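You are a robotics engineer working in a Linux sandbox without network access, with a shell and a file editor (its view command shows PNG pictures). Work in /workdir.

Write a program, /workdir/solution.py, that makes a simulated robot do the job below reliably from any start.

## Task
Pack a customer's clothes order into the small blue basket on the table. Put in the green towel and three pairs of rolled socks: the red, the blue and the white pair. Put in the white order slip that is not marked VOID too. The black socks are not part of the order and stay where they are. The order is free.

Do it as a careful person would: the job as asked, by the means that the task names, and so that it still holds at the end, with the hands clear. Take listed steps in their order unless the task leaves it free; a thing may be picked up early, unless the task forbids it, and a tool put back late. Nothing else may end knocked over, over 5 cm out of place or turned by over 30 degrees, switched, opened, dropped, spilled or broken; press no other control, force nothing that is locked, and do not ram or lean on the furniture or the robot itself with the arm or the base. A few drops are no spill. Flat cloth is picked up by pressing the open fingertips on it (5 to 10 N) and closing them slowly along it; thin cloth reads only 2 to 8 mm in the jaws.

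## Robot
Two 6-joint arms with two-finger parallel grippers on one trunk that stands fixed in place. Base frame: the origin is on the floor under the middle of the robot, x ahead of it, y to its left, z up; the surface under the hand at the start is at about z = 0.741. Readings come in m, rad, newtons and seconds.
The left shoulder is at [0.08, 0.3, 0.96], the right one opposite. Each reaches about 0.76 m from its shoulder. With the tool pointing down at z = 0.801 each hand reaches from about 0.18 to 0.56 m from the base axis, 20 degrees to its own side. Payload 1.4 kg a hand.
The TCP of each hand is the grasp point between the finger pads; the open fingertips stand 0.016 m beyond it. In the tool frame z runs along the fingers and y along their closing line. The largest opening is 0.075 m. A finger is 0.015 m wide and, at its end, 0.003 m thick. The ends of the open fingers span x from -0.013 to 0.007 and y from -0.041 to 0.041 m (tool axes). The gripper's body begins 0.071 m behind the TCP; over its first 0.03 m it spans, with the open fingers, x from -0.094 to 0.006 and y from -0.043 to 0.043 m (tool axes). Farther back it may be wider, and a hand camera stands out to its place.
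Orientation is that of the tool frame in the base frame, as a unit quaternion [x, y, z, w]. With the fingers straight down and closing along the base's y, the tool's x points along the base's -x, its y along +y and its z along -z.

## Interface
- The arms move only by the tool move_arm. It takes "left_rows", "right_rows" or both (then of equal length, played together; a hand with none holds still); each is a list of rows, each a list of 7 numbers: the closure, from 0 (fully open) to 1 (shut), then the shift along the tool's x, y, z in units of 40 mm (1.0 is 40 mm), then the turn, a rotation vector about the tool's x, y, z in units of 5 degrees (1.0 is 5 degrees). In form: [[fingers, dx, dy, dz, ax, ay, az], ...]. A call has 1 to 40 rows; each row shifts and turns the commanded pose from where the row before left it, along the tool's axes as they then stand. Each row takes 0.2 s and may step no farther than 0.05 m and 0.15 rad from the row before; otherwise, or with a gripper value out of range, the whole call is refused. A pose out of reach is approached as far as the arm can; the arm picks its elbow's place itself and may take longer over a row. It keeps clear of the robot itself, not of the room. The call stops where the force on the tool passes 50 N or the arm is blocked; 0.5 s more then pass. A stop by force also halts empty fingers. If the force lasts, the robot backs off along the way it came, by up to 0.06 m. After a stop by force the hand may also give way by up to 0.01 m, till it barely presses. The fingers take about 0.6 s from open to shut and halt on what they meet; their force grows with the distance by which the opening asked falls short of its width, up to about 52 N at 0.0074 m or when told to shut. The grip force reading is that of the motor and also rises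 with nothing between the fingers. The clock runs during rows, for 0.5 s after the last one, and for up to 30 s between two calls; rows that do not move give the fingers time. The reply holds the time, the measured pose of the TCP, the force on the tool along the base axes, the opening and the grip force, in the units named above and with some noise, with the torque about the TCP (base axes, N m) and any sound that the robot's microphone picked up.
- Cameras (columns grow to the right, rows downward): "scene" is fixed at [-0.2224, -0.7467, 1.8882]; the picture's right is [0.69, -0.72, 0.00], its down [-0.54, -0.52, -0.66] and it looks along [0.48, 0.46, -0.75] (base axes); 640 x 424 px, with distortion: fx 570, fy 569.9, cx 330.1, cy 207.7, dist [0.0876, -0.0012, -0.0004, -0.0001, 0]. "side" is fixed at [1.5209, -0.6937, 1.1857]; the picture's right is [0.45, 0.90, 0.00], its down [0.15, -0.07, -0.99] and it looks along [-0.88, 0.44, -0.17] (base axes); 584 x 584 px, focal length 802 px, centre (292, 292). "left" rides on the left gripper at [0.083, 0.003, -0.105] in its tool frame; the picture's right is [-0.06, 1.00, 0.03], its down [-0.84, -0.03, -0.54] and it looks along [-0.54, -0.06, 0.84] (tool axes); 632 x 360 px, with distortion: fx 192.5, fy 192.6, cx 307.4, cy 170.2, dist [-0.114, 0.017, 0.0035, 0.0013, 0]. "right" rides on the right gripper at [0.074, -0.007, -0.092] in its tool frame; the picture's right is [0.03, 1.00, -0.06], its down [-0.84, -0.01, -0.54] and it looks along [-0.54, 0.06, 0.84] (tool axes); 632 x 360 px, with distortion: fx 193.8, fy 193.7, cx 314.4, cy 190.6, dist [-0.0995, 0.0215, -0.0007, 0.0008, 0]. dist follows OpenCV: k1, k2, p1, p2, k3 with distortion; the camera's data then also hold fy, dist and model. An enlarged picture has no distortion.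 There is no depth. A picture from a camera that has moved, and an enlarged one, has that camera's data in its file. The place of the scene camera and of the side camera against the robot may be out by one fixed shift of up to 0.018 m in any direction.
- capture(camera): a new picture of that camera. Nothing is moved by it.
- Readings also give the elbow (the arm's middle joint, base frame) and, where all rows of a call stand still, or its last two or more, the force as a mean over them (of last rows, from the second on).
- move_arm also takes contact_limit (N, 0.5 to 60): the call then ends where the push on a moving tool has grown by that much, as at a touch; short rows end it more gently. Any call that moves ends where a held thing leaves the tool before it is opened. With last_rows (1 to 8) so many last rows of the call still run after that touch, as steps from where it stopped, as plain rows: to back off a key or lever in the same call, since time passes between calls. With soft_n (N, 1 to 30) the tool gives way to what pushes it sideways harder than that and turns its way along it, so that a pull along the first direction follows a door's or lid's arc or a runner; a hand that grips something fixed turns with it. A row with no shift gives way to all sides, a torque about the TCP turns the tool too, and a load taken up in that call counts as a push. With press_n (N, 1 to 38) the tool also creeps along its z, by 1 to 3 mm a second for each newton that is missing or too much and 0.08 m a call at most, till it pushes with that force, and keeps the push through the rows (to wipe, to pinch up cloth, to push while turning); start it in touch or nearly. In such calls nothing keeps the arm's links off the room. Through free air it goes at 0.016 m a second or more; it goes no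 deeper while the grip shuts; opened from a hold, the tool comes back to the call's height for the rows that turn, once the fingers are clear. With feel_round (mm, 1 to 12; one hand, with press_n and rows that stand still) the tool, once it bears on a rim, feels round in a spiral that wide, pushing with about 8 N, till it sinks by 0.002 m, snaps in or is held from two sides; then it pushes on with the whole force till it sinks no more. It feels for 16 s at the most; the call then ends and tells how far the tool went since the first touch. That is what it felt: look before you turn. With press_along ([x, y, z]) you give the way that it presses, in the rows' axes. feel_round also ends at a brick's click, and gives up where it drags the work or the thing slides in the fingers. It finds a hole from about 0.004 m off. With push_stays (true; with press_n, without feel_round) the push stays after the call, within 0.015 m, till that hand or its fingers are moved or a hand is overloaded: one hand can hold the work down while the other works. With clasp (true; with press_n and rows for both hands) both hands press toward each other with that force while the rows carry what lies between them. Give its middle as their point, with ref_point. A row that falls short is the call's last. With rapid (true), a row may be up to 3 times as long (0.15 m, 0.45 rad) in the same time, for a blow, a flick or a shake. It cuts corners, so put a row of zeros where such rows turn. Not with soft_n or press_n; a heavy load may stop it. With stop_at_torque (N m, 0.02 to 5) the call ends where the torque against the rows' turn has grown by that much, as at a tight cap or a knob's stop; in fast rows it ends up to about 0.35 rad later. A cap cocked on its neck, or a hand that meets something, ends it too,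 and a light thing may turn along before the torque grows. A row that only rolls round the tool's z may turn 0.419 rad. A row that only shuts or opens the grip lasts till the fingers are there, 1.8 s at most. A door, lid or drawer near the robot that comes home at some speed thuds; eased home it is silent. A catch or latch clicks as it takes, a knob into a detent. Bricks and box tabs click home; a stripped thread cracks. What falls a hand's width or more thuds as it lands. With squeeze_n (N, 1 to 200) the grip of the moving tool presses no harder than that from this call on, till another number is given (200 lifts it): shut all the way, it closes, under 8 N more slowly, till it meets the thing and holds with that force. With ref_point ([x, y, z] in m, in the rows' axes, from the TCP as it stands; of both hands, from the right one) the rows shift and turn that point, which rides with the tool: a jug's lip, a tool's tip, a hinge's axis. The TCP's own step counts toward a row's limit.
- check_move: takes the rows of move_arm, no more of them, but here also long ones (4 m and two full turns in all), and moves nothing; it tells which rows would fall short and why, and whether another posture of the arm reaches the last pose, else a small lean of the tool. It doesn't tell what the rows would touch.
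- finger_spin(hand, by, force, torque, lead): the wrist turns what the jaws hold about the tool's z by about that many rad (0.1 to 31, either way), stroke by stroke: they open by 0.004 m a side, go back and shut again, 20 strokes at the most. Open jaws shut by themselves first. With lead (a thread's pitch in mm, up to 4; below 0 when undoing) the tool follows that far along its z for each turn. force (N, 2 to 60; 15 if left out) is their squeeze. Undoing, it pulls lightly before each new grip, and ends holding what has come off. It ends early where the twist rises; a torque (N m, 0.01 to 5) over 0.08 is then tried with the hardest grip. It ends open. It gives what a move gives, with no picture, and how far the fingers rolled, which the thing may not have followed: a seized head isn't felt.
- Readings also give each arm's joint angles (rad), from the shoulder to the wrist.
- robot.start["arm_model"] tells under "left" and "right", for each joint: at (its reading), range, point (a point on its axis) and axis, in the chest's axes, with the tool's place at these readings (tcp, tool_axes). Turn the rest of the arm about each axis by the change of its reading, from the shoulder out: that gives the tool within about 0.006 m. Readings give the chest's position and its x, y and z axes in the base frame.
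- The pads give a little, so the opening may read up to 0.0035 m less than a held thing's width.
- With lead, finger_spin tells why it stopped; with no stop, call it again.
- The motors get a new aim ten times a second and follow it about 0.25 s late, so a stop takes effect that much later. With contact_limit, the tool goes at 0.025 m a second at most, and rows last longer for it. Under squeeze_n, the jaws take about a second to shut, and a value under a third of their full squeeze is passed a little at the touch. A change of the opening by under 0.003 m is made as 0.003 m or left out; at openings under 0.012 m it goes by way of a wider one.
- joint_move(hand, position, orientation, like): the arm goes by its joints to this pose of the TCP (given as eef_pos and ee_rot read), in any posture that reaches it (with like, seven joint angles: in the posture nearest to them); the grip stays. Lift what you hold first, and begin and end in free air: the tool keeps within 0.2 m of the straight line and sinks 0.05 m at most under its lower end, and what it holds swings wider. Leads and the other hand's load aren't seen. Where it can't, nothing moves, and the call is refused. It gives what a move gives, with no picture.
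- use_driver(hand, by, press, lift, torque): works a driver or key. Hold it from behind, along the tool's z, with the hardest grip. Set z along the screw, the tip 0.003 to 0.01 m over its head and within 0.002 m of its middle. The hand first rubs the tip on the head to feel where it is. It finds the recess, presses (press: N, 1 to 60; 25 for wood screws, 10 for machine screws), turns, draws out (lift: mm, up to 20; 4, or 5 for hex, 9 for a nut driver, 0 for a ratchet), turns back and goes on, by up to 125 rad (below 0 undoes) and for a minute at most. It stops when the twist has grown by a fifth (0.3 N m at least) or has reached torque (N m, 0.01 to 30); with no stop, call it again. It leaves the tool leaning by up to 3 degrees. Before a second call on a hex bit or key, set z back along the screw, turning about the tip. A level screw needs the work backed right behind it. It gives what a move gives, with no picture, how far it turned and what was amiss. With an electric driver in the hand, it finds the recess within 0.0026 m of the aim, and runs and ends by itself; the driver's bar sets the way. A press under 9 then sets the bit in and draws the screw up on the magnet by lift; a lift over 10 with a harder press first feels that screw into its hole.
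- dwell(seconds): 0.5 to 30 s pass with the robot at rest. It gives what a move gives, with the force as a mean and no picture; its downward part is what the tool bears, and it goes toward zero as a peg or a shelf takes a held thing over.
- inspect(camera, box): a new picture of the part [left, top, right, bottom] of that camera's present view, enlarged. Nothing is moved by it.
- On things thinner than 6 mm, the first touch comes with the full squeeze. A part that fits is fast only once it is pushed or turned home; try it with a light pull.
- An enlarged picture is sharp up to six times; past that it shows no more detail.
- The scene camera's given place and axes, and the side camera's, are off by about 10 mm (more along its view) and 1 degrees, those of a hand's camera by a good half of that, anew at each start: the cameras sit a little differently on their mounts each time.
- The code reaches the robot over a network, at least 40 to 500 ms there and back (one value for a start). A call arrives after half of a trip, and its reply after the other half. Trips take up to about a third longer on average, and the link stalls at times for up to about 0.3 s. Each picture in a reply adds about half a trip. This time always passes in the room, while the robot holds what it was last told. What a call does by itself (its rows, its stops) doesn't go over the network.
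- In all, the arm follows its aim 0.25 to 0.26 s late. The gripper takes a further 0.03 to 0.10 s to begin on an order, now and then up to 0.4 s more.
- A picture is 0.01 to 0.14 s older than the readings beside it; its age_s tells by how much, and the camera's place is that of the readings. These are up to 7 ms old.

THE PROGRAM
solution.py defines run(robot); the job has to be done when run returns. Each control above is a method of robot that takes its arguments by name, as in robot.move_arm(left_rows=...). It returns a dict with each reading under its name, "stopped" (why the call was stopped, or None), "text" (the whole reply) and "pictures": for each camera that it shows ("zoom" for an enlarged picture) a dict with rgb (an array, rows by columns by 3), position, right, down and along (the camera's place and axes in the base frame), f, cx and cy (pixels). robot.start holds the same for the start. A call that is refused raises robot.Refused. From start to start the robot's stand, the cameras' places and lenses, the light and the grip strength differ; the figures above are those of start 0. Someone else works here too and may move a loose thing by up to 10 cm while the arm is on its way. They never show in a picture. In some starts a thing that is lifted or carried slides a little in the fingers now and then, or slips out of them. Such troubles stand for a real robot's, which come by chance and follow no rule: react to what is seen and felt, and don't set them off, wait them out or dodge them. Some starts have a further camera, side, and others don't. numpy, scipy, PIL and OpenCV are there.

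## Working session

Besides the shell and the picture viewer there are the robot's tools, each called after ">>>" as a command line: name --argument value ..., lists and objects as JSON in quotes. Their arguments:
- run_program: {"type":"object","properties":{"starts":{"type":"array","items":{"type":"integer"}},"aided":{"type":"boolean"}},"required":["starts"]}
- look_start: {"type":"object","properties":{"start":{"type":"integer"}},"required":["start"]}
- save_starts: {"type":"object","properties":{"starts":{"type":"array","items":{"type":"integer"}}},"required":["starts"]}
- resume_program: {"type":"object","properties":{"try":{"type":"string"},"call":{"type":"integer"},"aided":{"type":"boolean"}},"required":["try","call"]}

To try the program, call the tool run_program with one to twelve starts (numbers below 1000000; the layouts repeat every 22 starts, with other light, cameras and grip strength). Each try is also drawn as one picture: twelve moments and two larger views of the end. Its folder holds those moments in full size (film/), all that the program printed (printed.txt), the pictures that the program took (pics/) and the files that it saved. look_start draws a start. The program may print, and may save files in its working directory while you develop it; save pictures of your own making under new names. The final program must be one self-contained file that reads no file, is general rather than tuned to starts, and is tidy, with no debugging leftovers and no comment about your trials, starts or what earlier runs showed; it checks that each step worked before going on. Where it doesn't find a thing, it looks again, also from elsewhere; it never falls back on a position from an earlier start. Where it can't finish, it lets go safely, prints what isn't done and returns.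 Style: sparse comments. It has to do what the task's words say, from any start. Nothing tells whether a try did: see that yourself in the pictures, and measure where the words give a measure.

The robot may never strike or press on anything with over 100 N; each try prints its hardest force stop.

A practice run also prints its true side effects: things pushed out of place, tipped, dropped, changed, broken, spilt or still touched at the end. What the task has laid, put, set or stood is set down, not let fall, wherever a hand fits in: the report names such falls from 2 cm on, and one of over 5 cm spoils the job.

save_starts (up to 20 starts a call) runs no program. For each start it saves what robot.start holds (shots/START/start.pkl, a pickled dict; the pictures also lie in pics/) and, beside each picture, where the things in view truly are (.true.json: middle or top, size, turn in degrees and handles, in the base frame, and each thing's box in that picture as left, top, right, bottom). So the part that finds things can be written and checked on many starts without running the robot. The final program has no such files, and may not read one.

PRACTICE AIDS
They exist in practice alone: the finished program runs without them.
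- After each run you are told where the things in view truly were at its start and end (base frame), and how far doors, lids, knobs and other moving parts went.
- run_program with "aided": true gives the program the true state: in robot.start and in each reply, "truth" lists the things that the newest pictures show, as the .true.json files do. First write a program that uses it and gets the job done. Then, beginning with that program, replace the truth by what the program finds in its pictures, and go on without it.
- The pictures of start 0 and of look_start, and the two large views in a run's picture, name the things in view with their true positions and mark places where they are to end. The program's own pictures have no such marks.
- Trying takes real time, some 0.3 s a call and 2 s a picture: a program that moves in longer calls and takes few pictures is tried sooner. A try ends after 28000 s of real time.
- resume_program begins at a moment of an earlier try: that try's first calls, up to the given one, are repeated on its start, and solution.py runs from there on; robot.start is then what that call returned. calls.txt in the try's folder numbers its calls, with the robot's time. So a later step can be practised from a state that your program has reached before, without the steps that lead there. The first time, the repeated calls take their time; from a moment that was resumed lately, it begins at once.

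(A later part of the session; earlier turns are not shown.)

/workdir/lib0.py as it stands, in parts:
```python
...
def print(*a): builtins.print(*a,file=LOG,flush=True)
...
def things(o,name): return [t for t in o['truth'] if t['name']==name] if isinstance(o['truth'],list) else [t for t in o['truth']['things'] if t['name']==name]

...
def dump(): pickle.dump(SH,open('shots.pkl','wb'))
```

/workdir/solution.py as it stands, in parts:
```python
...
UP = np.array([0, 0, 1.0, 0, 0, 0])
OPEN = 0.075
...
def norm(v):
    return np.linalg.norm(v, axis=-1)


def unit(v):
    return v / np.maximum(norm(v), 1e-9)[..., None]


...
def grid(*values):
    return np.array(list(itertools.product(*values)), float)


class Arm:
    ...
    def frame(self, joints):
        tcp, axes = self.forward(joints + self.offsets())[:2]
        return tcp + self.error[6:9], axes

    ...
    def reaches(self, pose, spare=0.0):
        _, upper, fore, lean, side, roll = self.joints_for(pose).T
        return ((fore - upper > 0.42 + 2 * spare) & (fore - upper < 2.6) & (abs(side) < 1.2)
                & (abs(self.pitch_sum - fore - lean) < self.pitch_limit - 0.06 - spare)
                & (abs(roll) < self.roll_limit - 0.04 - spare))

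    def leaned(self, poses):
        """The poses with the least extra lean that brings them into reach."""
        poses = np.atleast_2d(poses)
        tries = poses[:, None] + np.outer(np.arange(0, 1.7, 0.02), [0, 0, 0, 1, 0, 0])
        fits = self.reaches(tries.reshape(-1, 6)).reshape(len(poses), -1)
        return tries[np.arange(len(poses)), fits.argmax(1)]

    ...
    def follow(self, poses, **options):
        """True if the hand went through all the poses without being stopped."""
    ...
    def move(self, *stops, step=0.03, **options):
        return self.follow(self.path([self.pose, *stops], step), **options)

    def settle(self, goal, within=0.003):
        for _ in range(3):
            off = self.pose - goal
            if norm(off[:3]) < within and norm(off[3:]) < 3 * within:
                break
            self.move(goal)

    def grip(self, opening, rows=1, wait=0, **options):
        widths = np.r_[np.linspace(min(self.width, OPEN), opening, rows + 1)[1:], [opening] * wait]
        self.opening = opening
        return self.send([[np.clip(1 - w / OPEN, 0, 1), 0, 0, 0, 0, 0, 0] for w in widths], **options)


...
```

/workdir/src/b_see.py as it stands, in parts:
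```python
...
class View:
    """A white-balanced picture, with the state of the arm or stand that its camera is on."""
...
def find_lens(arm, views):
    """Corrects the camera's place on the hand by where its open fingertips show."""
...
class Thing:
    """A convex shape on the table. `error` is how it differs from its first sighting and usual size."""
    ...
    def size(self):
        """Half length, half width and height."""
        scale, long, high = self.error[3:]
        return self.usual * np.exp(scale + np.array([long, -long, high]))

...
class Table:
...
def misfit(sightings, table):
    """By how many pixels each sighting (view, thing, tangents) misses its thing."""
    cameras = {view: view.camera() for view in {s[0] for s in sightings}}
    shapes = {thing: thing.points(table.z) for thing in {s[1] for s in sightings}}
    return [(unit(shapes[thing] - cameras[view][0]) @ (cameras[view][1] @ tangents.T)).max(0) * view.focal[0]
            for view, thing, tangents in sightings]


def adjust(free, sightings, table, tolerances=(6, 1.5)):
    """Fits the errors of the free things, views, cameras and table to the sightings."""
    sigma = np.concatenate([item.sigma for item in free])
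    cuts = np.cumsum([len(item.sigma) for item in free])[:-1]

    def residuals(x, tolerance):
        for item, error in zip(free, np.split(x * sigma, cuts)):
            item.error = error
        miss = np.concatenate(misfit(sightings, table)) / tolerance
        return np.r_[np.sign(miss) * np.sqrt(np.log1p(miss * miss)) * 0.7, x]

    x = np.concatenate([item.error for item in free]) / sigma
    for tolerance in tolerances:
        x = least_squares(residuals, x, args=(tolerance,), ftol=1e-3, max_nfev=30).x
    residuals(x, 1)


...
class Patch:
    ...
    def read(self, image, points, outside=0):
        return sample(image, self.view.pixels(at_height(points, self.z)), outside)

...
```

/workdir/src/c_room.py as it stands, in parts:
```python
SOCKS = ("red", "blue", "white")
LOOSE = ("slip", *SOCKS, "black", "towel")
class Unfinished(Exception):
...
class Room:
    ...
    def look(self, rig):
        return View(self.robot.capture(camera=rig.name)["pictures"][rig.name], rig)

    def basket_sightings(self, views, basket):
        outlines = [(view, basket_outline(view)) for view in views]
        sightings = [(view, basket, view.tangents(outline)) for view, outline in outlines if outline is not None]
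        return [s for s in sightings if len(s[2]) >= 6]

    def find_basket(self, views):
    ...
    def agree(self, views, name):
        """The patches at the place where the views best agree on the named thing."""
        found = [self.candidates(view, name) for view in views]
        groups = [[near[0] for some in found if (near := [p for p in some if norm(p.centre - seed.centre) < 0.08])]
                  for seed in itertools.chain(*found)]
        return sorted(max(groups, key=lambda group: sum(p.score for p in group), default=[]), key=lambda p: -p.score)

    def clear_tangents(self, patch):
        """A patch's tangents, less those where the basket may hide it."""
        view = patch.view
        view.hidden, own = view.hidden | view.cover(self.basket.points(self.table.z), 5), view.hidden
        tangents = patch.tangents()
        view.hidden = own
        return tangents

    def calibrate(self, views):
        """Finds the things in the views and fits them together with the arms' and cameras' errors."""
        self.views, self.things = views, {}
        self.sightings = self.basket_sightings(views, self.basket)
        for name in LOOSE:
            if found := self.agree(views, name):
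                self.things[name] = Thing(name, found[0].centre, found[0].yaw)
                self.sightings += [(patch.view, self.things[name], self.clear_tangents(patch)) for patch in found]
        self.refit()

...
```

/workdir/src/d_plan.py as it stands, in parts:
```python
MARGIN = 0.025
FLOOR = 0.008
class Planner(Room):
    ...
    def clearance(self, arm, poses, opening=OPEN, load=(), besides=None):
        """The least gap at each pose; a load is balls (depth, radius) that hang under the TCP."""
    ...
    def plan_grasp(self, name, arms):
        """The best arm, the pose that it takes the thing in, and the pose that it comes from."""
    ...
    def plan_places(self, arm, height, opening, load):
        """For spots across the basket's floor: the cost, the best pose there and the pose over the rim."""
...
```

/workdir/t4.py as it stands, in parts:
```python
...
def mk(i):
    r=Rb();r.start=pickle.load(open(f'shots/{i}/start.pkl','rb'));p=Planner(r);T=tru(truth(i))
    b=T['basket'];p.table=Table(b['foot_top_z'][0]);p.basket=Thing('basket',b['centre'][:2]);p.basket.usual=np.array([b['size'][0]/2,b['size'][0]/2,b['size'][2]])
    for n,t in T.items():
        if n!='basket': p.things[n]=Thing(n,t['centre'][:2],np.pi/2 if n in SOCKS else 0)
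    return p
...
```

```bash
cd /workdir && python3 - <<'EOF'
s=open('src/b_see.py').read()
s=s.replace("    residuals(x, 1)\n","    return norm(residuals(x, tolerances[-1]))\n")
open('src/b_see.py','w').write(s)
s=open('src/c_room.py').read()
a=s.index("    def calibrate(self")
s=s[:a]+'''    def locate(self, name, views):
        """Notes where the views show the named thing; returns its sightings, if any."""
        found = self.agree(views, name)
        if not found:
            return []
        tangents, fits = [self.clear_tangents(patch) for patch in found], []
        for yaw in (0,) if name in ("slip", "towel") else (0, 1, 2):
            thing = Thing(name, found[0].centre, found[0].yaw + yaw)
            if name in self.things:
                thing.usual, thing.sigma[3:] = self.things[name].size, 0.01
            sightings = [(patch.view, thing, planes) for patch, planes in zip(found, tangents)]
            fits.append((adjust([thing], sightings, self.table), thing, sightings))
        _, self.things[name], sightings = min(fits, key=lambda fit: fit[0])
        return sightings

    def calibrate(self, views):
        """Finds the things in the views and fits them together with the arms' and cameras' errors."""
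        self.things = {}
        sightings = self.basket_sightings(views, self.basket)
        for name in LOOSE:
            sightings += self.locate(name, views)
        adjust([self.basket, *self.things.values(), self.table, self.scene, *self.arms, *views], sightings, self.table)
        self.views, self.sightings = views, sightings


'''
open('src/c_room.py','w').write(s)
s=open('src/d_plan.py').read()
s+='''    def travel(self, arm, goal, load=(), besides=None):
        """Takes the shortest way that keeps clear, or else the clearest one."""
        ends = np.array([arm.pose, arm.leaned(goal)[0]])
        away = ends[:, :2] - self.basket.centre
        away = unit(away) * (norm(away) > self.basket.size[0])[:, None]
        ways = [[]]
        for over, out in grid([0.05, 0.11], [0, 0.05, 0.1]):
            height = self.rim + over + (sum(load[-1]) if load else 0)
            vias = np.c_[ends[:, :2] + out * away, np.maximum(ends[:, 2], height), ends[:, 3:]]
            ways += [vias[:1], vias[1:], vias]
        enough = min(MARGIN + 0.01, *self.clearance(arm, ends, arm.opening, load, besides)) - 0.005

        def merit(path):
            return min(enough, *self.clearance(arm, path, arm.opening, load, besides)) + arm.reaches(path).all()

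        return arm.follow(max((arm.path([ends[0], *way, ends[1]]) for way in ways), key=merit))


'''
open('src/d_plan.py','w').write(s)
EOF
cat > src/e_job.py <<'EOF'
ORDER = {"slip": "order slip", "red": "red socks", "blue": "blue socks", "white": "white socks", "towel": "green towel"}


class Job(Planner):
    def __init__(self, robot):
        super().__init__(robot)
        self.packed = {}

    @staticmethod
    def rest(arm):
        return np.r_[arm.base + [0.23, 0.12 * arm.sign, 0.07], 0, 0, -0.55 * arm.sign]

    def lookouts(self, arm):
        """Poses that look into the basket and at the table on this arm's side."""
        (x, y), radius, s = self.basket.centre, self.basket.size[0], arm.sign
        near = self.basket.centre + 0.14 * unit(arm.base[:2] - self.basket.centre)
        return np.array([[*near, self.rim + 0.1, 0.3, 0, 0],
                         [x - 0.06, y + s * (radius + 0.17), self.rim + 0.04, 0, 0, 1.1 * s],
                         [x - 0.05, y + s * (radius + 0.2), self.rim + 0.07, 0, 0, -1.2 * s]])

    def survey(self):
        views = []
        for arm in self.arms:
            first = View(self.robot.start["pictures"][arm.name], arm)
            arm.move(self.rest(arm))
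            picture = self.robot.capture(camera=arm.name)["pictures"][arm.name]
            find_lens(arm, [first, View(picture, arm)])
            views.append(View(picture, arm))
        views.append(self.look(self.scene))
        if not self.find_basket(views):
            raise Unfinished("the basket was not found")
        self.calibrate(views)
        for arm in self.arms[::-1]:
            for pose in self.lookouts(arm):
                self.travel(arm, pose)
                views.append(self.look(arm))
        self.calibrate(views)

    def make_way(self, arm):
        for other in self.arms:
            if other is not arm and norm(other.pose - self.rest(other)) > 0.1:
                self.travel(other, self.rest(other))

    def search(self, name):
        for arm in self.arms:
            self.make_way(arm)
            for pose in (self.rest(arm), *self.lookouts(arm)):
                self.travel(arm, pose)
                if self.locate(name, [self.look(arm)]):
                    return
        raise Unfinished("not found")

    def approach(self, name):
        """Hovers over the thing until it is seen where it was expected."""
        for _ in range(5):
            if name not in self.things:
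                self.search(name)
            arm, grasp, hover = self.plan_grasp(name, self.arms)
            self.make_way(arm)
            arm.opening = OPEN
            self.travel(arm, hover, besides=name)
            if not self.locate(name, [self.look(arm)]):
                self.search(name)
            elif norm(self.things[name].centre - grasp[:2]) < 0.025:
                _, grasp, hover = self.plan_grasp(name, [arm])
                if norm(hover[3:] - arm.pose[3:]) > 0.1:
                    self.travel(arm, hover, besides=name)
                return arm, grasp, hover
        raise Unfinished("it does not stay where it was seen")

    def pinch(self, arm, grasp, opening, force):
        arm.opening = opening
        arm.move(grasp + 0.02 * UP, step=0.02)
        arm.settle(grasp + 0.015 * UP)
        arm.move(grasp - 0.015 * UP, step=0.005, contact_limit=5)
        press = dict(press_n=force, press_along=(-arm.frame(arm.joints)[1][2]).tolist(), squeeze_n=200)
        arm.grip(opening, wait=7, **press)
        arm.grip(0, rows=14, wait=2, **press)
        arm.move(arm.pose + 0.04 * UP, step=0.01)

    def clasp(self, arm, grasp, hover):
        arm.settle(grasp + 0.5 * (hover - grasp))
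        arm.move(grasp, step=0.005, contact_limit=10)
        arm.grip(0, wait=2, squeeze_n=20)

    def holds(self, arm, name):
        return arm.width > {"slip": 0.0006, "towel": 0.002}.get(name, 0.006)

    def choose_place(self, arm, name, height, opening, load):
        cost, places, entries = self.plan_places(arm, height, opening, load)
        spots = places[:, :2]
        if name in SOCKS:
            taken = [spot for other, spot in self.packed.items() if other in SOCKS]
            sets = np.array(list(itertools.combinations(range(len(spots)), len(SOCKS) - len(taken))))
            total = np.minimum(cost, 200)[sets].sum(1)
            for a, b in itertools.combinations([*spots[sets.T], *taken], 2):
                total += (np.maximum(0.095 - norm(a - b), 0) / 0.01) ** 2
            best = max(sets[total.argmin()], key=lambda i: norm(spots[i] - arm.base[:2]))
        else:
            best = np.argmin(cost + (norm(spots - self.basket.centre) / 0.015) ** 2)
        self.last_cost = cost[best]
        return places[best], entries[best]

    def pack(self, name):
        for attempt in range(5):
            arm, grasp, hover = self.approach(name)
            if name in SOCKS:
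                self.clasp(arm, grasp, hover)
                height, opening, load = grasp[2] + FLOOR, OPEN, [(0.005, 0.025)]
            elif name == "slip":
                self.pinch(arm, grasp, 0.04, 7)
                height, opening, load = grasp[2] + FLOOR + 0.004, 0.03, [(0.016, 0.04)]
            else:
                self.pinch(arm, grasp, OPEN, 8)
                height, opening, load = self.table.z + 0.11, 0.05, [(0.23, 0.02)]
            arm.move(hover, step=0.015)
            self.look(arm)
            if not self.holds(arm, name):
                continue
            place, entry = self.choose_place(arm, name, height, opening, load)
            self.travel(arm, entry, [(0.17, 0.09)] if name == "towel" else load, name)
            if not self.holds(arm, name):
                continue
            self.look(self.scene)
            self.look(self.arms[arm.sign < 0])
            arm.move(place + 0.06 * (entry - place) / (entry - place)[2], step=0.02)
            arm.move(place, step=0.005, contact_limit=8)
            if not self.holds(arm, name):
                continue
            arm.grip(opening, rows=4, wait=2)
            self.packed[name] = place[:2]
            del self.things[name]
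            arm.move(place + 0.2 * (entry - place), step=0.01)
            arm.move(entry)
            arm.opening = OPEN
            self.travel(arm, self.lookouts(arm)[0])
            self.look(arm)
            return


def run(robot):
    job = Job(robot)
    job.survey()
    for name in ORDER:
        try:
            job.pack(name)
        except Unfinished as why:
            print(name, why)
    job.make_way(None)
    job.look(job.scene)
EOF
cat > src/z_dev.py <<'EOF'


# ---- development harness
import pickle, time, traceback
np.set_printoptions(precision=3, suppress=True, linewidth=250)
class Dev:
    def __init__(s, robot):
        s.r = robot; s.start = robot.start; s.Refused = robot.Refused; s.f = open('log.txt', 'w'); s.rec = []; s.n = 0; s.depth = 0; s.T = {}; s.state = []
        s.keep('start', {}, robot.start); s.truth(robot.start)
    def log(s, *a): print('  ' * s.depth + ' '.join(str(x) for x in a), file=s.f, flush=True)
    def keep(s, name, k, o):
        o = dict(o); o['pictures'] = {c: {a: b for a, b in p.items() if a != 'rgb'} for c, p in o.get('pictures', {}).items()}
        s.rec.append((name, k, o))
    def truth(s, o):
        T = o.get('truth') or []
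        for t in (T if isinstance(T, list) else T['things']):
            n = {'order slip': 'slip', 'green towel': 'towel', 'small basket': 'basket', 'rolled socks': 'sock'}.get(t['name'])
            if not n: continue
            c = np.array(t['centre']); old = s.T.setdefault(n, [])
            if not any(norm(c - x) < 0.003 for x in (old if n == 'sock' else old[-1:])):
                old.append(c); s.log('      TRUE', n, c, {k: t[k] for k in ('lies_open', 'top_z', 'foot_top_z', 'turn') if k in t})
    def __getattr__(s, name):
        def call(**k):
            try: o = getattr(s.r, name)(**k)
            except s.Refused as e: s.log('REFUSED', e); raise
            s.n += 1; s.keep(name, k, o)
            if name == 'move_arm':
                h = 'left' if 'left_rows' in k else 'right'
                x = ' / '.join(l for l in o['text'].split('\n') if not l.startswith(('left', 'right', 'chest', 'time_s')))[:300]
                a = [a for a in JOB[0].arms if a.name == h][0]; a.read(o); p = a.pose
                if JOB[0].table: p[2] -= JOB[0].table.z
                s.log('#%d t%.0f' % (s.n, o['time_s']), h[0], 'n%d' % len(k[h + '_rows']), {q: v for q, v in k.items() if 'rows' not in q and q != 'press_along'} or '', p, 'w', o[h + '_gripper_width'], 'g', o[h + '_gripper_force'], 'F', o[h + '_ft_force'], ('STOP ' + o['stopped']) if o['stopped'] else '', x)
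            else: s.log('#%d' % s.n, name, k)
            s.truth(o)
            return o
        return call
JOB = []
def show(x):
    if isinstance(x, (Arm, FixedCamera, Thing)): return x.name
    if isinstance(x, View): return 'V' + x.rig.name[0]
    if isinstance(x, np.ndarray): return str(x) if x.size < 13 else 'arr'
    if isinstance(x, (list, tuple)): return '[' + ' '.join(show(y) for y in x[:4]) + ']'
    if isinstance(x, float): return '%.4g' % x
    return str(x)[:40]
QUIET = {'clearance', 'way_cost', 'look', 'basket_sightings', 'candidates', 'agree', 'clear_tangents', 'lookouts', 'rest', 'plan_places', 'make_way', 'picture', 'other', 'outside'}
def trace(dev):
    for cls in Job.__mro__[:-1]:
        for n, f in list(vars(cls).items()):
            if callable(f) and not n.startswith('_') and n not in QUIET and not isinstance(f, staticmethod):
                def w(self, *a, _f=f, _n=n, **k):
                    dev.log('>', _n, *map(show, a)); dev.depth += 1; t = time.process_time()
                    try: r = _f(self, *a, **k)
                    finally: dev.depth -= 1
                    x = ''
                    if _n == 'locate' and r: x = (self.things[a[0]].centre, '%.2f' % self.things[a[0]].yaw, 'e%.1f' % np.median(abs(np.concatenate(misfit(r, self.table)))), len(r))
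                    if _n in ('plan_grasp', 'choose_place'): x = '%.1f' % getattr(self, 'last_cost', -1)
                    if _n == 'calibrate': x = ('%.3f' % self.table.z, self.basket.centre, self.basket.size, [np.degrees(q.error[:6]).round(1) for q in self.arms])
                    if _n == 'calibrate': dev.state = [(q.error, q.lens) for q in self.arms], self.scene.error, self.table.z, vars(self.basket).copy(), {q: vars(v).copy() for q, v in self.things.items()}
                    if (r is not None or x) and not (_n == 'travel' and r): dev.log('<', _n, '' if _n == 'locate' and r else show(r), x, '%.1fs' % (time.process_time() - t))
                    return r
                setattr(cls, n, w)
    init = Job.__init__
    def i(self, robot): JOB[:] = [self]; init(self, robot)
    Job.__init__ = i
_run = run
def run(robot):
    dev = Dev(robot); trace(dev)
    try: _run(dev)
    except Exception: dev.log(traceback.format_exc()); print(traceback.format_exc()[-400:])
    finally: pickle.dump((dev.rec, dev.state), open('rec.pkl', 'wb'))
EOF
cat > mk.sh <<'EOF'
#!/bin/bash
cd /workdir
if [ "$1" = final ]; then cat src/[a-x]_*.py > solution.py; else cat src/[a-z]_*.py "$@" > solution.py; fi
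python3 -c "import ast;ast.parse(open('solution.py').read())" && wc -l solution.py
EOF
chmod +x mk.sh && ./mk.sh
cat > t5.py <<'EOF'
exec(open('t4.py').read().split("if __name__")[0])
for i in range(40):
    p=mk(i);s=''
    for a in p.arms:
        path=np.r_[[a.pose],a.path([a.pose,np.r_[a.base + [0.23, 0.12 * a.sign, 0.07], 0, 0, -0.55 * a.sign]],0.01)];c=p.clearance(a,path)
        s+=' %s %.3f min %.3f end %.3f'%(a.name,c[0],c.min(),c[-1])
    print(i,s)
EOF
python3 t5.py
```

```text
957 solution.py
0  right 0.079 min 0.079 end 0.161 left 0.118 min 0.118 end 0.178
1  right 0.172 min 0.172 end 0.178 left 0.197 min 0.178 end 0.178
2  right 0.161 min 0.161 end 0.178 left 0.022 min 0.022 end 0.178
3  right 0.028 min 0.028 end 0.178 left 0.117 min 0.117 end 0.178
4  right 0.016 min 0.016 end 0.178 left 0.100 min 0.100 end 0.178
5  right 0.154 min 0.154 end 0.178 left 0.193 min 0.178 end 0.178
6  right 0.051 min 0.051 end 0.178 left 0.057 min 0.057 end 0.178
7  right 0.009 min 0.009 end 0.178 left 0.117 min 0.117 end 0.178
8  right 0.085 min 0.085 end 0.178 left 0.062 min 0.062 end 0.134
9  right 0.060 min 0.060 end 0.178 left 0.034 min 0.034 end 0.178
10  right 0.186 min 0.178 end 0.178 left 0.151 min 0.151 end 0.178
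11  right 0.020 min 0.020 end 0.178 left 0.174 min 0.174 end 0.178
12  right 0.081 min 0.081 end 0.158 left 0.100 min 0.100 end 0.178
13  right 0.166 min 0.166 end 0.178 left 0.161 min 0.161 end 0.178
14  right 0.064 min 0.064 end 0.178 left 0.077 min 0.077 end 0.178
15  right 0.065 min 0.065 end 0.178 left 0.026 min 0.026 end 0.178
16  right 0.122 min 0.122 end 0.178 left 0.033 min 0.033 end 0.178
17  right 0.021 min 0.021 end 0.178 left 0.123 min 0.123 end 0.178
18  right 0.048 min 0.048 end 0.178 left 0.101 min 0.101 end 0.178
19  right 0.177 min 0.177 end 0.178 left 0.204 min 0.178 end 0.178
20  right 0.067 min 0.067 end 0.178 left 0.057 min 0.057 end 0.178
21  right 0.046 min 0.046 end 0.178 left 0.027 min 0.027 end 0.178
22  right 0.079 min 0.079 end 0.161 left 0.119 min 0.119 end 0.178
23  right 0.174 min 0.174 end 0.178 left 0.197 min 0.178 end 0.178
24  right 0.161 min 0.161 end 0.178 left 0.022 min 0.022 end 0.178
25  right 0.032 min 0.032 end 0.178 left 0.115 min 0.115 end 0.178
26  right 0.015 min 0.015 end 0.178 left 0.105 min 0.105 end 0.178
27  right 0.186 min 0.178 end 0.178 left 0.193 min 0.178 end 0.178
28  right 0.051 min 0.051 end 0.178 left 0.057 min 0.057 end 0.178
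29  right 0.009 min 0.009 end 0.178 left 0.122 min 0.122 end 0.178
30  right 0.085 min 0.085 end 0.178 left 0.061 min 0.061 end 0.134
31  right 0.057 min 0.057 end 0.178 left 0.037 min 0.037 end 0.178
32  right 0.155 min 0.155 end 0.178 left 0.155 min 0.155 end 0.178
33  right 0.020 min 0.020 end 0.178 left 0.174 min 0.174 end 0.178
34  right 0.082 min 0.082 end 0.158 left 0.100 min 0.100 end 0.178
35  right 0.172 min 0.172 end 0.178 left 0.159 min 0.159 end 0.178
36  right 0.062 min 0.062 end 0.178 left 0.074 min 0.074 end 0.178
37  right 0.065 min 0.065 end 0.178 left 0.023 min 0.023 end 0.178
38  right 0.122 min 0.122 end 0.178 left 0.036 min 0.036 end 0.178
39  right 0.024 min 0.024 end 0.178 left 0.125 min 0.125 end 0.178
```

>>> run_program --starts '[0,15]' --aided true

```text
start 0: the program ran to its end; ended at 278 s after 123 calls; force stops 0; side effects: none; picture: runs/008_start0/film.png
truly, at the start (base frame, m): order slip middle [0.46, -0.52, 0.742], its own corners [[0.518, -0.572, 0.741], [0.528, -0.483, 0.741], [0.403, -0.468, 0.741], [0.392, -0.557, 0.741]], 100% lying open; small basket middle [0.441, -0.075, 0.843], turned 87.0 degrees; green towel middle [0.456, 0.305, 0.747], its own corners [[0.294, 0.154, 0.744], [0.31, 0.471, 0.744], [0.311, 0.471, 0.75], [0.294, 0.154, 0.75]], 53% lying open; rolled socks middle [0.279, -0.343, 0.767]; rolled socks middle [0.427, -0.35, 0.767]; rolled socks middle [0.273, -0.469, 0.767]; rolled socks middle [0.306, -0.64, 0.767]
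truly, at the end (base frame, m): order slip middle [0.454, -0.076, 0.751], its own corners [[0.529, -0.073, 0.757], [0.464, -0.015, 0.746], [0.385, -0.079, 0.748], [0.419, -0.133, 0.747]], 75% lying open; small basket middle [0.441, -0.075, 0.843], turned 87.0 degrees; green towel middle [0.46, -0.094, 0.806], its own corners [[0.438, -0.052, 0.749], [0.444, -0.05, 0.749], [0.448, -0.034, 0.802], [0.42, -0.05, 0.749]], 16% lying open; rolled socks middle [0.469, -0.015, 0.772]; rolled socks middle [0.441, -0.116, 0.773]; rolled socks middle [0.374, -0.037, 0.772]; rolled socks middle [0.306, -0.64, 0.767]

start 15: the program ran to its end; ended at 244 s after 122 calls; force stops 0; side effects: none; picture: runs/008_start15/film.png
truly, at the start (base frame, m): order slip middle [0.487, -0.431, 0.761], its own corners [[0.545, -0.485, 0.761], [0.557, -0.394, 0.761], [0.429, -0.376, 0.761], [0.417, -0.467, 0.761]], 100% lying open; small basket middle [0.474, 0.024, 0.868], turned 86.0 degrees; green towel middle [0.496, 0.411, 0.767], its own corners [[0.328, 0.26, 0.764], [0.35, 0.583, 0.764], [0.35, 0.583, 0.77], [0.329, 0.26, 0.77]], 53% lying open; rolled socks middle [0.305, -0.247, 0.788]; rolled socks middle [0.456, -0.257, 0.788]; rolled socks middle [0.296, -0.376, 0.788]; rolled socks middle [0.328, -0.551, 0.788]
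truly, at the end (base frame, m): order slip middle [0.47, 0.023, 0.77], its own corners [[0.49, 0.096, 0.767], [0.414, 0.063, 0.766], [0.436, -0.038, 0.774], [0.525, -0.028, 0.767]], 87% lying open; small basket middle [0.474, 0.024, 0.868], turned 86.0 degrees; green towel middle [0.456, 0.008, 0.84], its own corners [[0.42, 0.034, 0.824], [0.447, 0.017, 0.825], [0.448, 0.03, 0.831], [0.411, 0.03, 0.824]], 17% lying open; rolled socks middle [0.509, 0.066, 0.793]; rolled socks middle [0.422, 0.045, 0.794]; rolled socks middle [0.489, -0.027, 0.797]; rolled socks middle [0.328, -0.551, 0.788]
```

View /workdir/runs/008_start0/film.png

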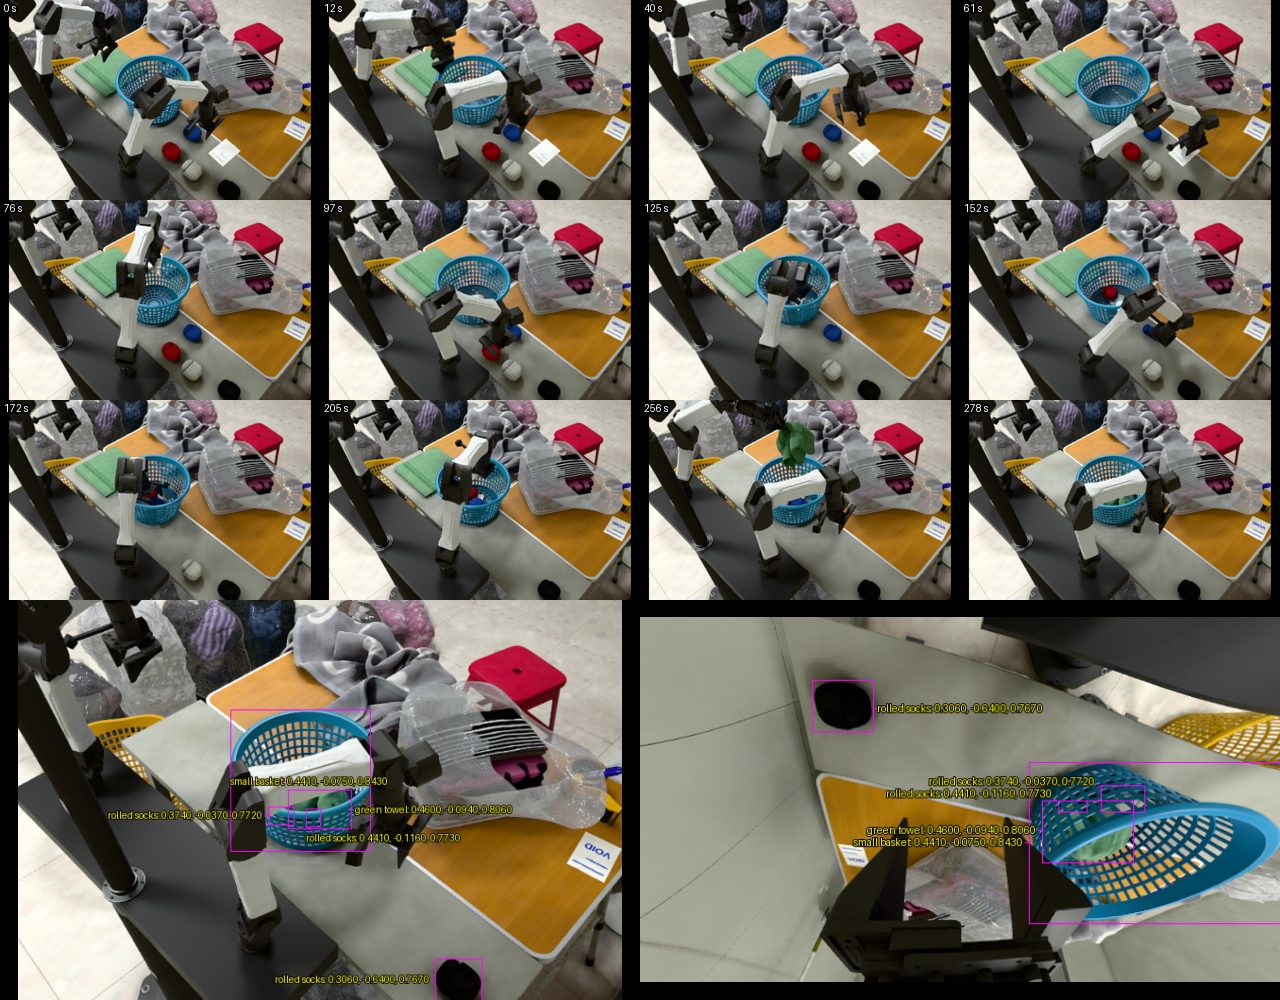

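```bash
cd /workdir && grep -v "locate" runs/008_start0/log.txt | cut -c1-230 | sed -n 45,260p | sed 's/  */ /g'
```

```text
 #19 t52 r n11 [ 0.457 -0.51 0.126 0.138 0.016 0.145] w 0.075 g 0.0 F [-11.2, 6.4, -0.8] 
 #20 capture {'camera': 'right'}
 > plan_grasp slip [right]
 < plan_grasp [right [ 0.449 -0.521 0.759 0.119 0.017 0.138] [ 0.443 -0.518 0.859 0.119 0.017 0.139]] 0.1 0.0s
 < approach [right [ 0.449 -0.521 0.759 0.119 0.017 0.138] [ 0.443 -0.518 0.859 0.119 0.017 0.139]] 0.4s
 > pinch right [ 0.449 -0.521 0.759 0.119 0.017 0.138] 0.04 7
 #21 t54 r n5 [ 0.451 -0.523 0.038 0.122 0.018 0.155] w 0.04 g 0.0 F [5.3, -3.0, 0.3] 
 #22 t55 r n1 [ 0.447 -0.519 0.027 0.11 0.016 0.156] w 0.04 g 0.0 F [-8.2, 4.3, 1.7] 
 #23 t56 r n1 [ 0.446 -0.52 0.028 0.109 0.02 0.154] w 0.04 g 0.2 F [-3.3, 1.7, -0.2] 
 #24 t57 r n1 [ 0.446 -0.52 0.029 0.111 0.02 0.156] w 0.04 g 0.1 F [-3.4, 2.4, 0.0] 
 #25 t58 r n6 {'contact_limit': 5} [ 0.447 -0.521 0.029 0.113 0.019 0.163] w 0.04 g 0.1 F [0.3, 0.0, -1.0] STOP stopped in row 2 (right hand): the force on the tool changed by as much as was asked; the commanded pose now li
 #26 t61 r n8 {'press_n': 7, 'squeeze_n': 200} [ 0.449 -0.521 0.022 0.126 0.019 0.163] w 0.04 g 0.0 F [7.0, -3.2, 6.4] 
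 #27 t65 r n16 {'press_n': 7, 'squeeze_n': 200} [ 0.451 -0.522 0.022 0.14 0.022 0.161] w 0.0015 g 52.0 F [2.1, -0.6, 9.0] 
 TRUE slip [ 0.463 -0.518 0.751] {'lies_open': 0.65, 'top_z': 0.782}
 #28 t67 r n5 [ 0.441 -0.517 0.025 0.095 0.023 0.175] w 0.0015 g 51.9 F [-1.2, 0.4, -2.3] 
 TRUE slip [ 0.453 -0.513 0.751] {'lies_open': 0.65, 'top_z': 0.785}
 #29 t70 r n7 [ 0.443 -0.518 0.116 0.114 0.022 0.172] w 0.0015 g 51.7 F [6.1, -3.2, -1.7] 
 TRUE slip [ 0.46 -0.518 0.839] {'lies_open': 0.62, 'top_z': 0.873}
 #30 capture {'camera': 'right'}
 > holds right slip
 < holds True 0.0s
 > choose_place right slip 0.7711 0.03 [[0.016 0.04]]
 < choose_place [[ 0.435 -0.071 0.771 0.14 0. 0. ] [ 0.423 -0.079 1.041 0.14 0. 0. ]] 0.1 0.7s
 > travel right [ 0.423 -0.079 1.041 0.14 0. 0. ] [[0.016 0.04]] slip
 #31 t76 r n22 [ 0.423 -0.082 0.307 0.404 -0.032 -0.05 ] w 0.0015 g 52.3 F [-7.5, -5.1, -6.3] 
 TRUE slip [ 0.446 -0.078 1.034] {'lies_open': 0.64, 'top_z': 1.057}
 > holds right slip
 < holds True 0.0s
 #32 capture {'camera': 'scene'}
 #33 capture {'camera': 'left'}
 #34 t80 r n11 [ 0.436 -0.071 0.087 0.138 -0.02 -0.056] w 0.0015 g 51.5 F [-2.1, -1.7, 0.5] 
 TRUE slip [ 0.445 -0.073 0.814] {'lies_open': 0.65, 'top_z': 0.846}
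 #35 t82 r n12 {'contact_limit': 8} [ 0.437 -0.071 0.083 0.143 -0.02 -0.077] w 0.0015 g 52.0 F [-4.1, -3.0, 0.1] STOP stopped in row 3 (right hand): the force on the tool changed by as much as was asked; the commanded pose now
 TRUE slip [ 0.445 -0.072 0.81 ] {'lies_open': 0.65, 'top_z': 0.842}
 > holds right slip
 < holds True 0.0s
 #36 t84 r n6 [ 0.437 -0.07 0.085 0.143 -0.02 -0.079] w 0.0301 g 0.0 F [-1.9, -1.7, -1.1] 
 TRUE slip [ 0.446 -0.075 0.756] {'lies_open': 0.71, 'top_z': 0.787}
 #37 t85 r n1 [ 0.431 -0.073 0.077 0.12 -0.006 -0.045] w 0.0301 g 0.1 F [1.4, 0.3, -0.4] 
 #38 t87 r n8 [ 0.423 -0.078 0.297 0.402 -0.013 -0.044] w 0.0301 g 0.0 F [-6.0, -2.8, -4.4] 
 > travel right [ 0.316 -0.144 1.045 0.3 0. 0. ]
 #39 t89 r n5 [ 0.32 -0.145 0.308 0.324 -0.023 -0.053] w 0.075 g 0.0 F [3.1, 2.6, 1.9] 
 #40 capture {'camera': 'right'}
> pack red
 > approach red
 > plan_grasp red [right left]
 < plan_grasp [right [ 0.275 -0.341 0.772 -0. 0. -1.3 ] [ 0.275 -0.341 0.872 -0. 0. -1.3 ]] 0.1 0.2s
 > travel right [ 0.275 -0.341 0.872 -0. 0. -1.3 ]
 #41 t97 r n30 [ 0.271 -0.344 0.134 0.004 -0.011 -1.259] w 0.075 g 0.1 F [-0.3, -0.3, 2.2] 
 #42 capture {'camera': 'right'}
 > plan_grasp red [right]
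 < plan_grasp [right [ 0.28 -0.341 0.772 -0. 0. -1.273] [ 0.28 -0.341 0.872 -0. 0. -1.273]] 0.1 0.2s
 < approach [right [ 0.28 -0.341 0.772 -0. 0. -1.273] [ 0.28 -0.341 0.872 -0. 0. -1.273]] 0.7s
 > clasp right [ 0.28 -0.341 0.772 -0. 0. -1.273] [ 0.28 -0.341 0.872 -0. 0. -1.273]
 #43 t99 r n2 [ 0.279 -0.341 0.081 -0.004 -0.002 -1.255] w 0.075 g 0.1 F [0.8, -1.6, 1.9] 
 #44 t100 r n1 [ 0.279 -0.34 0.079 -0.006 0.002 -1.258] w 0.075 g 0.0 F [-1.2, 0.8, 2.2] 
 #45 t101 r n1 [ 0.28 -0.34 0.079 -0.004 0.001 -1.255] w 0.075 g 0.0 F [-1.6, 0.4, -0.1] 
 #46 t104 r n10 {'contact_limit': 10} [ 0.283 -0.343 0.033 0.013 -0. -1.236] w 0.075 g 0.1 F [-0.3, -0.8, 2.4] 
 #47 t109 r n3 {'squeeze_n': 20} [ 0.282 -0.342 0.032 0.012 0.007 -1.238] w 0.0226 g 13.1 F [-2.2, 1.6, 2.8] 
 #48 t111 r n7 [ 0.276 -0.339 0.123 -0.02 0.001 -1.248] w 0.0198 g 16.4 F [-0.7, -0.8, -3.3] 
 TRUE sock [ 0.274 -0.34 0.851] {'top_z': 0.879}
 #49 capture {'camera': 'right'}
 > holds right red
 < holds True 0.0s
 > choose_place right red 0.7804 0.075 [[0.005 0.025]]
 < choose_place [[ 0.468 -0.015 0.78 0.28 0.25 -1.8 ] [ 0.437 -0.072 1.015 0.28 0.25 -1.8 ]] 0.4 0.7s
 > travel right [ 0.437 -0.072 1.015 0.28 0.25 -1.8 ] [[0.005 0.025]] red
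 #50 t116 r n17 [ 0.436 -0.079 0.277 0.274 0.217 -1.83 ] w 0.0198 g 15.9 F [-7.1, -3.3, -5.1] 
 TRUE sock [ 0.445 -0.08 1.003] {'top_z': 1.032}
 > holds right red
 < holds True 0.0s
 #51 capture {'camera': 'scene'}
 #52 capture {'camera': 'left'}
 #53 t120 r n10 [ 0.469 -0.024 0.104 0.319 0.232 -1.861] w 0.0198 g 16.3 F [-0.4, -1.1, 1.3] 
 TRUE sock [ 0.471 -0.027 0.832] {'top_z': 0.862}
 #54 t123 r n14 {'contact_limit': 8} [ 0.463 -0.023 0.069 0.286 0.235 -1.868] w 0.0198 g 16.5 F [1.3, 0.5, -2.1] STOP stopped in row 8 (right hand): the force on the tool changed by as much as was asked; the commanded pose now
 TRUE sock [ 0.464 -0.025 0.797] {'top_z': 0.827}
 > holds right red
 < holds True 0.0s
 #55 t125 r n6 [ 0.464 -0.023 0.069 0.286 0.235 -1.868] w 0.075 g 0.0 F [2.9, 1.1, -0.9] 
 TRUE slip [ 0.449 -0.076 0.758] {'lies_open': 0.71, 'top_z': 0.793}
 TRUE sock [ 0.468 -0.015 0.773] {'top_z': 0.8}
 #56 t126 r n2 [ 0.462 -0.025 0.084 0.295 0.235 -1.851] w 0.075 g 0.0 F [-0.9, -0.1, -1.4] 
 #57 t128 r n7 [ 0.436 -0.074 0.271 0.285 0.237 -1.833] w 0.075 g 0.1 F [-3.8, -1.2, -5.2] 
 > travel right [ 0.316 -0.144 1.045 0.3 0. 0. ]
 #58 t133 r n19 [ 0.319 -0.141 0.309 0.323 -0.009 -0.065] w 0.075 g 0.2 F [3.9, 0.6, 1.8] 
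 #59 capture {'camera': 'right'}
> pack blue
 > approach blue
 > plan_grasp blue [right left]
 < plan_grasp [right [ 0.425 -0.346 0.772 -0.161 0.323 -1.099] [ 0.426 -0.364 0.869 -0.174 0.317 -1.058]] 0.6 0.2s
 > travel right [ 0.426 -0.364 0.869 -0.174 0.317 -1.058]
 #60 t140 r n27 [ 0.427 -0.367 0.137 -0.17 0.3 -1.026] w 0.075 g 0.1 F [0.8, -0.5, 1.5] 
 #61 capture {'camera': 'right'}
 > plan_grasp blue [right]
 < plan_grasp [right [ 0.422 -0.349 0.772 -0.153 0.327 -1.122] [ 0.422 -0.367 0.869 -0.167 0.321 -1.08 ]] 0.5 0.2s
 < approach [right [ 0.422 -0.349 0.772 -0.153 0.327 -1.122] [ 0.422 -0.367 0.869 -0.167 0.321 -1.08 ]] 0.6s
 > clasp right [ 0.422 -0.349 0.772 -0.153 0.327 -1.122] [ 0.422 -0.367 0.869 -0.167 0.321 -1.08 ]
 #62 t142 r n2 [ 0.42 -0.36 0.079 -0.165 0.314 -1.082] w 0.075 g 0.0 F [-0.2, -0.4, 2.5] 
 #63 t143 r n1 [ 0.42 -0.359 0.076 -0.172 0.319 -1.089] w 0.075 g 0.0 F [3.1, -2.0, -0.1] 
 #64 t144 r n1 [ 0.421 -0.358 0.077 -0.168 0.324 -1.088] w 0.075 g 0.0 F [-7.0, 3.2, 1.3] 
 #65 t147 r n10 {'contact_limit': 10} [ 0.425 -0.349 0.033 -0.145 0.329 -1.102] w 0.075 g 0.1 F [3.1, -2.0, 0.3] 
 #66 t152 r n3 {'squeeze_n': 20} [ 0.424 -0.349 0.031 -0.149 0.329 -1.105] w 0.0248 g 14.7 F [-1.6, 1.5, 1.9] 
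 TRUE sock [ 0.423 -0.347 0.768] {'top_z': 0.799}
 #67 t154 r n7 [ 0.42 -0.36 0.115 -0.199 0.324 -1.072] w 0.0229 g 16.4 F [2.4, -0.9, -2.1] 
 TRUE sock [ 0.423 -0.361 0.848] {'top_z': 0.879}
 #68 capture {'camera': 'right'}
 > holds right blue
 < holds True 0.0s
 > choose_place right blue 0.7803 0.075 [[0.005 0.025]]
 < choose_place [[ 0.435 -0.119 0.78 0. -0.25 1.2 ] [ 0.418 -0.081 1.015 0. -0.25 1.2 ]] 0.4 0.7s
 > travel right [ 0.418 -0.081 1.015 0. -0.25 1.2 ] [[0.005 0.025]] blue
 #69 t163 r n32 [ 0.416 -0.084 0.278 0.186 -0.269 1.131] w 0.0229 g 16.4 F [-3.7, -4.9, -1.7] 
 TRUE sock [ 0.418 -0.084 1.016] {'top_z': 1.047}
 > holds right blue
 < holds True 0.0s
 #70 capture {'camera': 'scene'}
 #71 capture {'camera': 'left'}
 #72 t167 r n10 [ 0.437 -0.107 0.104 -0.002 -0.264 1.15 ] w 0.0229 g 16.0 F [-4.5, -3.7, 1.6] 
 TRUE sock [ 0.433 -0.111 0.842] {'top_z': 0.873}
 #73 t168 r n14 {'contact_limit': 8} [ 0.435 -0.109 0.098 -0.017 -0.262 1.129] w 0.0229 g 16.1 F [1.5, 1.6, -1.2] STOP stopped in row 2 (right hand): the force on the tool changed by as much as was asked; the commanded pose now
 TRUE sock [ 0.432 -0.112 0.835] {'top_z': 0.866}
 > holds right blue
 < holds True 0.0s
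 #74 t171 r n6 [ 0.434 -0.109 0.097 -0.023 -0.263 1.131] w 0.075 g 0.0 F [0.5, -0.7, -1.4] 
 TRUE slip [ 0.447 -0.075 0.753] {'lies_open': 0.73, 'top_z': 0.773}
 TRUE sock [ 0.43 -0.115 0.777] {'top_z': 0.809}
 #75 t172 r n2 [ 0.431 -0.112 0.086 -0.016 -0.257 1.144] w 0.075 g 0.0 F [3.0, 3.9, -1.3] 
 #76 t174 r n7 [ 0.417 -0.083 0.269 0.182 -0.251 1.139] w 0.075 g 0.0 F [-3.9, -4.4, -4.1] 
 > travel right [ 0.316 -0.144 1.045 0.3 0. 0. ]
 #77 t178 r n13 [ 0.318 -0.145 0.31 0.309 -0.024 -0.045] w 0.075 g 0.0 F [4.4, 2.7, 3.8] 
 #78 capture {'camera': 'right'}
> pack white
 > approach white
 > plan_grasp white [right left]
 < plan_grasp [right [ 0.272 -0.465 0.773 -0. 0. -0.798] [ 0.272 -0.465 0.873 -0. 0. -0.798]] 0.0 0.2s
 > travel right [ 0.272 -0.465 0.873 -0. 0. -0.798]
 #79 t184 r n24 [ 0.267 -0.461 0.13 -0.01 0.009 -0.737] w 0.075 g 0.1 F [0.5, 1.0, -0.4] 
 #80 capture {'camera': 'right'}
 > plan_grasp white [right]
 < plan_grasp [right [ 0.275 -0.473 0.773 -0. 0. -0.782] [ 0.275 -0.473 0.873 -0. 0. -0.782]] 0.0 0.2s
 < approach [right [ 0.275 -0.473 0.773 -0. 0. -0.782] [ 0.275 -0.473 0.873 -0. 0. -0.782]] 0.8s
 > clasp right [ 0.275 -0.473 0.773 -0. 0. -0.782] [ 0.275 -0.473 0.873 -0. 0. -0.782]
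 #81 t186 r n2 [ 0.277 -0.474 0.083 0.014 0.003 -0.734] w 0.075 g 0.1 F [-0.5, 2.5, 1.8] 
 #82 t188 r n1 [ 0.275 -0.473 0.079 -0.006 0.002 -0.731] w 0.075 g 0.0 F [-3.6, 4.4, 0.0] 
 #83 t189 r n1 [ 0.274 -0.472 0.079 -0.008 -0.002 -0.731] w 0.075 g 0.0 F [-1.5, 1.0, 0.0] 
 #84 t191 r n10 {'contact_limit': 10} [ 0.276 -0.475 0.034 0.008 -0.002 -0.724] w 0.075 g 0.0 F [-2.4, 1.4, 1.8] 
 #85 t196 r n3 {'squeeze_n': 20} [ 0.277 -0.475 0.034 0.01 -0.002 -0.732] w 0.0232 g 13.9 F [-1.3, 1.3, 2.3] 
 #86 t198 r n7 [ 0.272 -0.47 0.124 -0.02 -0.001 -0.725] w 0.0201 g 16.3 F [-0.2, 0.6, -2.4] 
 TRUE sock [ 0.272 -0.467 0.851] {'top_z': 0.878}
 #87 capture {'camera': 'right'}
 > holds right white
 < holds True 0.0s
 > choose_place right white 0.7813 0.075 [[0.005 0.025]]
 < choose_place [[ 0.379 -0.038 0.781 -0.14 0.25 -1.8 ] [ 0.423 -0.07 1.015 -0.14 0.25 -1.8 ]] 0.3 0.7s
 > travel right [ 0.423 -0.07 1.015 -0.14 0.25 -1.8 ] [[0.005 0.025]] white
 #88 t205 r n20 [ 0.426 -0.074 0.275 0.172 0.221 -1.839] w 0.0201 g 16.1 F [-9.9, -2.5, -5.2] 
 TRUE sock [ 0.439 -0.075 1. ] {'top_z': 1.029}
 > holds right white
 < holds True 0.0s
 #89 capture {'camera': 'scene'}
 #90 capture {'camera': 'left'}
 #91 t208 r n10 [ 0.391 -0.048 0.104 -0.117 0.251 -1.856] w 0.0201 g 16.2 F [1.0, -0.3, 0.7] 
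 TRUE sock [ 0.392 -0.053 0.831] {'top_z': 0.859}
 #92 t212 r n14 {'contact_limit': 8} [ 0.382 -0.032 0.047 -0.114 0.271 -1.844] w 0.0201 g 15.9 F [-4.2, -2.7, 4.8] 
 TRUE sock [ 0.429 -0.112 0.772] {'top_z': 0.801}
 TRUE sock [ 0.38 -0.038 0.776] {'top_z': 0.804}
 > holds right white
 < holds True 0.0s
 #93 t214 r n6 [ 0.38 -0.031 0.047 -0.117 0.277 -1.845] w 0.0747 g 0.1 F [-2.4, -1.2, 3.8] 
 TRUE slip [ 0.453 -0.076 0.751] {'lies_open': 0.75, 'top_z': 0.766}
 TRUE sock [ 0.445 -0.11 0.771] {'top_z': 0.8}
 TRUE sock [ 0.376 -0.036 0.773] {'top_z': 0.8}
 #94 t216 r n5 [ 0.381 -0.045 0.069 -0.16 0.262 -1.849] w 0.075 g 0.0 F [-0.2, 0.6, -2.5] 
 TRUE sock [ 0.441 -0.115 0.773] {'top_z': 0.801}
 #95 t218 r n8 [ 0.423 -0.07 0.274 0.168 0.244 -1.834] w 0.075 g 0.1 F [-4.1, -0.9, -3.6] 
 > travel right [ 0.316 -0.144 1.045 0.3 0. 0. ]
 #96 t223 r n19 [ 0.318 -0.143 0.31 0.315 -0.022 -0.071] w 0.075 g 0.0 F [3.9, 0.8, 2.3] 
 #97 capture {'camera': 'right'}
> pack towel
 > approach towel
 > plan_grasp towel [right left]
 < plan_grasp [left [ 0.446 0.305 0.768 -0. 0. -0.054] [ 0.446 0.305 0.868 -0. 0. -0.054]] 0.0 0.0s
 > travel right [ 0.29 -0.42 1.03 0. 0. 0.55]
 #98 t227 r n10 [ 0.288 -0.419 0.288 0.186 -0.01 0.571] w 0.075 g 0.0 F [-2.9, 1.8, -2.1] 
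 > travel left [ 0.446 0.305 0.868 -0. 0. -0.054]
 #99 t230 l n9 [ 0.443 0.305 0.127 -0. -0.003 -0.059] w 0.075 g 0.0 F [-9.9, 0.3, -1.1] 
 #100 capture {'camera': 'left'}
 > plan_grasp towel [left]
 < plan_grasp [left [ 0.45 0.305 0.768 -0. 0. -0.027] [ 0.45 0.305 0.868 -0. 0. -0.027]] 0.0 0.0s
 < approach [left [ 0.45 0.305 0.768 -0. 0. -0.027] [ 0.45 0.305 0.868 -0. 0. -0.027]] 0.4s
 > pinch left [ 0.45 0.305 0.768 -0. 0. -0.027] 0.075 8
 #101 t232 l n5 [ 0.458 0.305 0.051 0.014 -0.003 -0.025] w 0.075 g 0.1 F [-1.0, -0.8, 3.0] 
 #102 t233 l n1 [ 0.448 0.304 0.038 -0.006 -0.001 -0.017] w 0.075 g 0.1 F [5.6, 0.4, 0.3] 
 #103 t234 l n1 [ 0.446 0.304 0.038 -0.012 -0.001 -0.017] w 0.075 g 0.1 F [2.5, 1.1, -1.3] 
 #104 t236 l n1 [ 0.448 0.305 0.038 -0.004 -0.001 -0.021] w 0.075 g 0.0 F [2.3, -0.3, -0.6] 
 #105 t238 l n6 {'contact_limit': 5} [ 0.454 0.305 0.023 0.018 -0.001 -0.02 ] w 0.075 g 0.0 F [-0.1, -0.1, 3.2] 
 #106 t240 l n8 {'press_n': 8, 'squeeze_n': 200} [ 0.454 0.305 0.02 0.018 -0.001 -0.021] w 0.075 g 0.1 F [-2.1, -0.4, 8.8] 
 #107 t244 l n16 {'press_n': 8, 'squeeze_n': 200} [ 0.456 0.304 0.019 0.024 0.003 -0.022] w 0.0093 g 51.9 F [-4.6, 0.3, 11.3] 
 #108 t246 l n5 [ 0.451 0.304 0.027 0.006 0.003 -0.019] w 0.009 g 51.9 F [1.6, -1.2, -1.9] 
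 #109 t248 l n7 [ 0.448 0.305 0.122 -0.012 0.003 -0.02 ] w 0.009 g 51.4 F [2.0, 0.3, -3.5] 
 TRUE towel [0.455 0.307 0.787] {'lies_open': 0.23, 'top_z': 0.876}
 #110 capture {'camera': 'left'}
 > holds left towel
 < holds True 0.0s
 > choose_place left towel 0.852 0.05 [[0.23 0.02]]
 < choose_place [[ 0.435 -0.071 0.852 0.28 0. -0.6 ] [ 0.424 -0.059 1.235 0.28 0. -0.6 ]] 0.2 0.5s
 > travel left [ 0.424 -0.059 1.235 0.28 0. -0.6 ] [[0.17 0.09]] towel
 #111 t256 l n27 [ 0.419 -0.056 0.498 1.133 0.042 -0.567] w 0.0084 g 51.7 F [-2.5, 4.0, -5.0] 
 TRUE towel [ 0.442 -0.092 1.163] {'lies_open': 0.09, 'top_z': 1.272}
 > holds left towel
 < holds True 0.0s
 #112 capture {'camera': 'scene'}
 #113 capture {'camera': 'right'}
 #114 t261 l n17 [ 0.449 -0.07 0.18 0.37 0.037 -0.613] w 0.0084 g 50.4 F [1.5, -2.1, 1.7] 
 TRUE towel [ 0.453 -0.081 0.836] {'lies_open': 0.14, 'top_z': 0.938}
```

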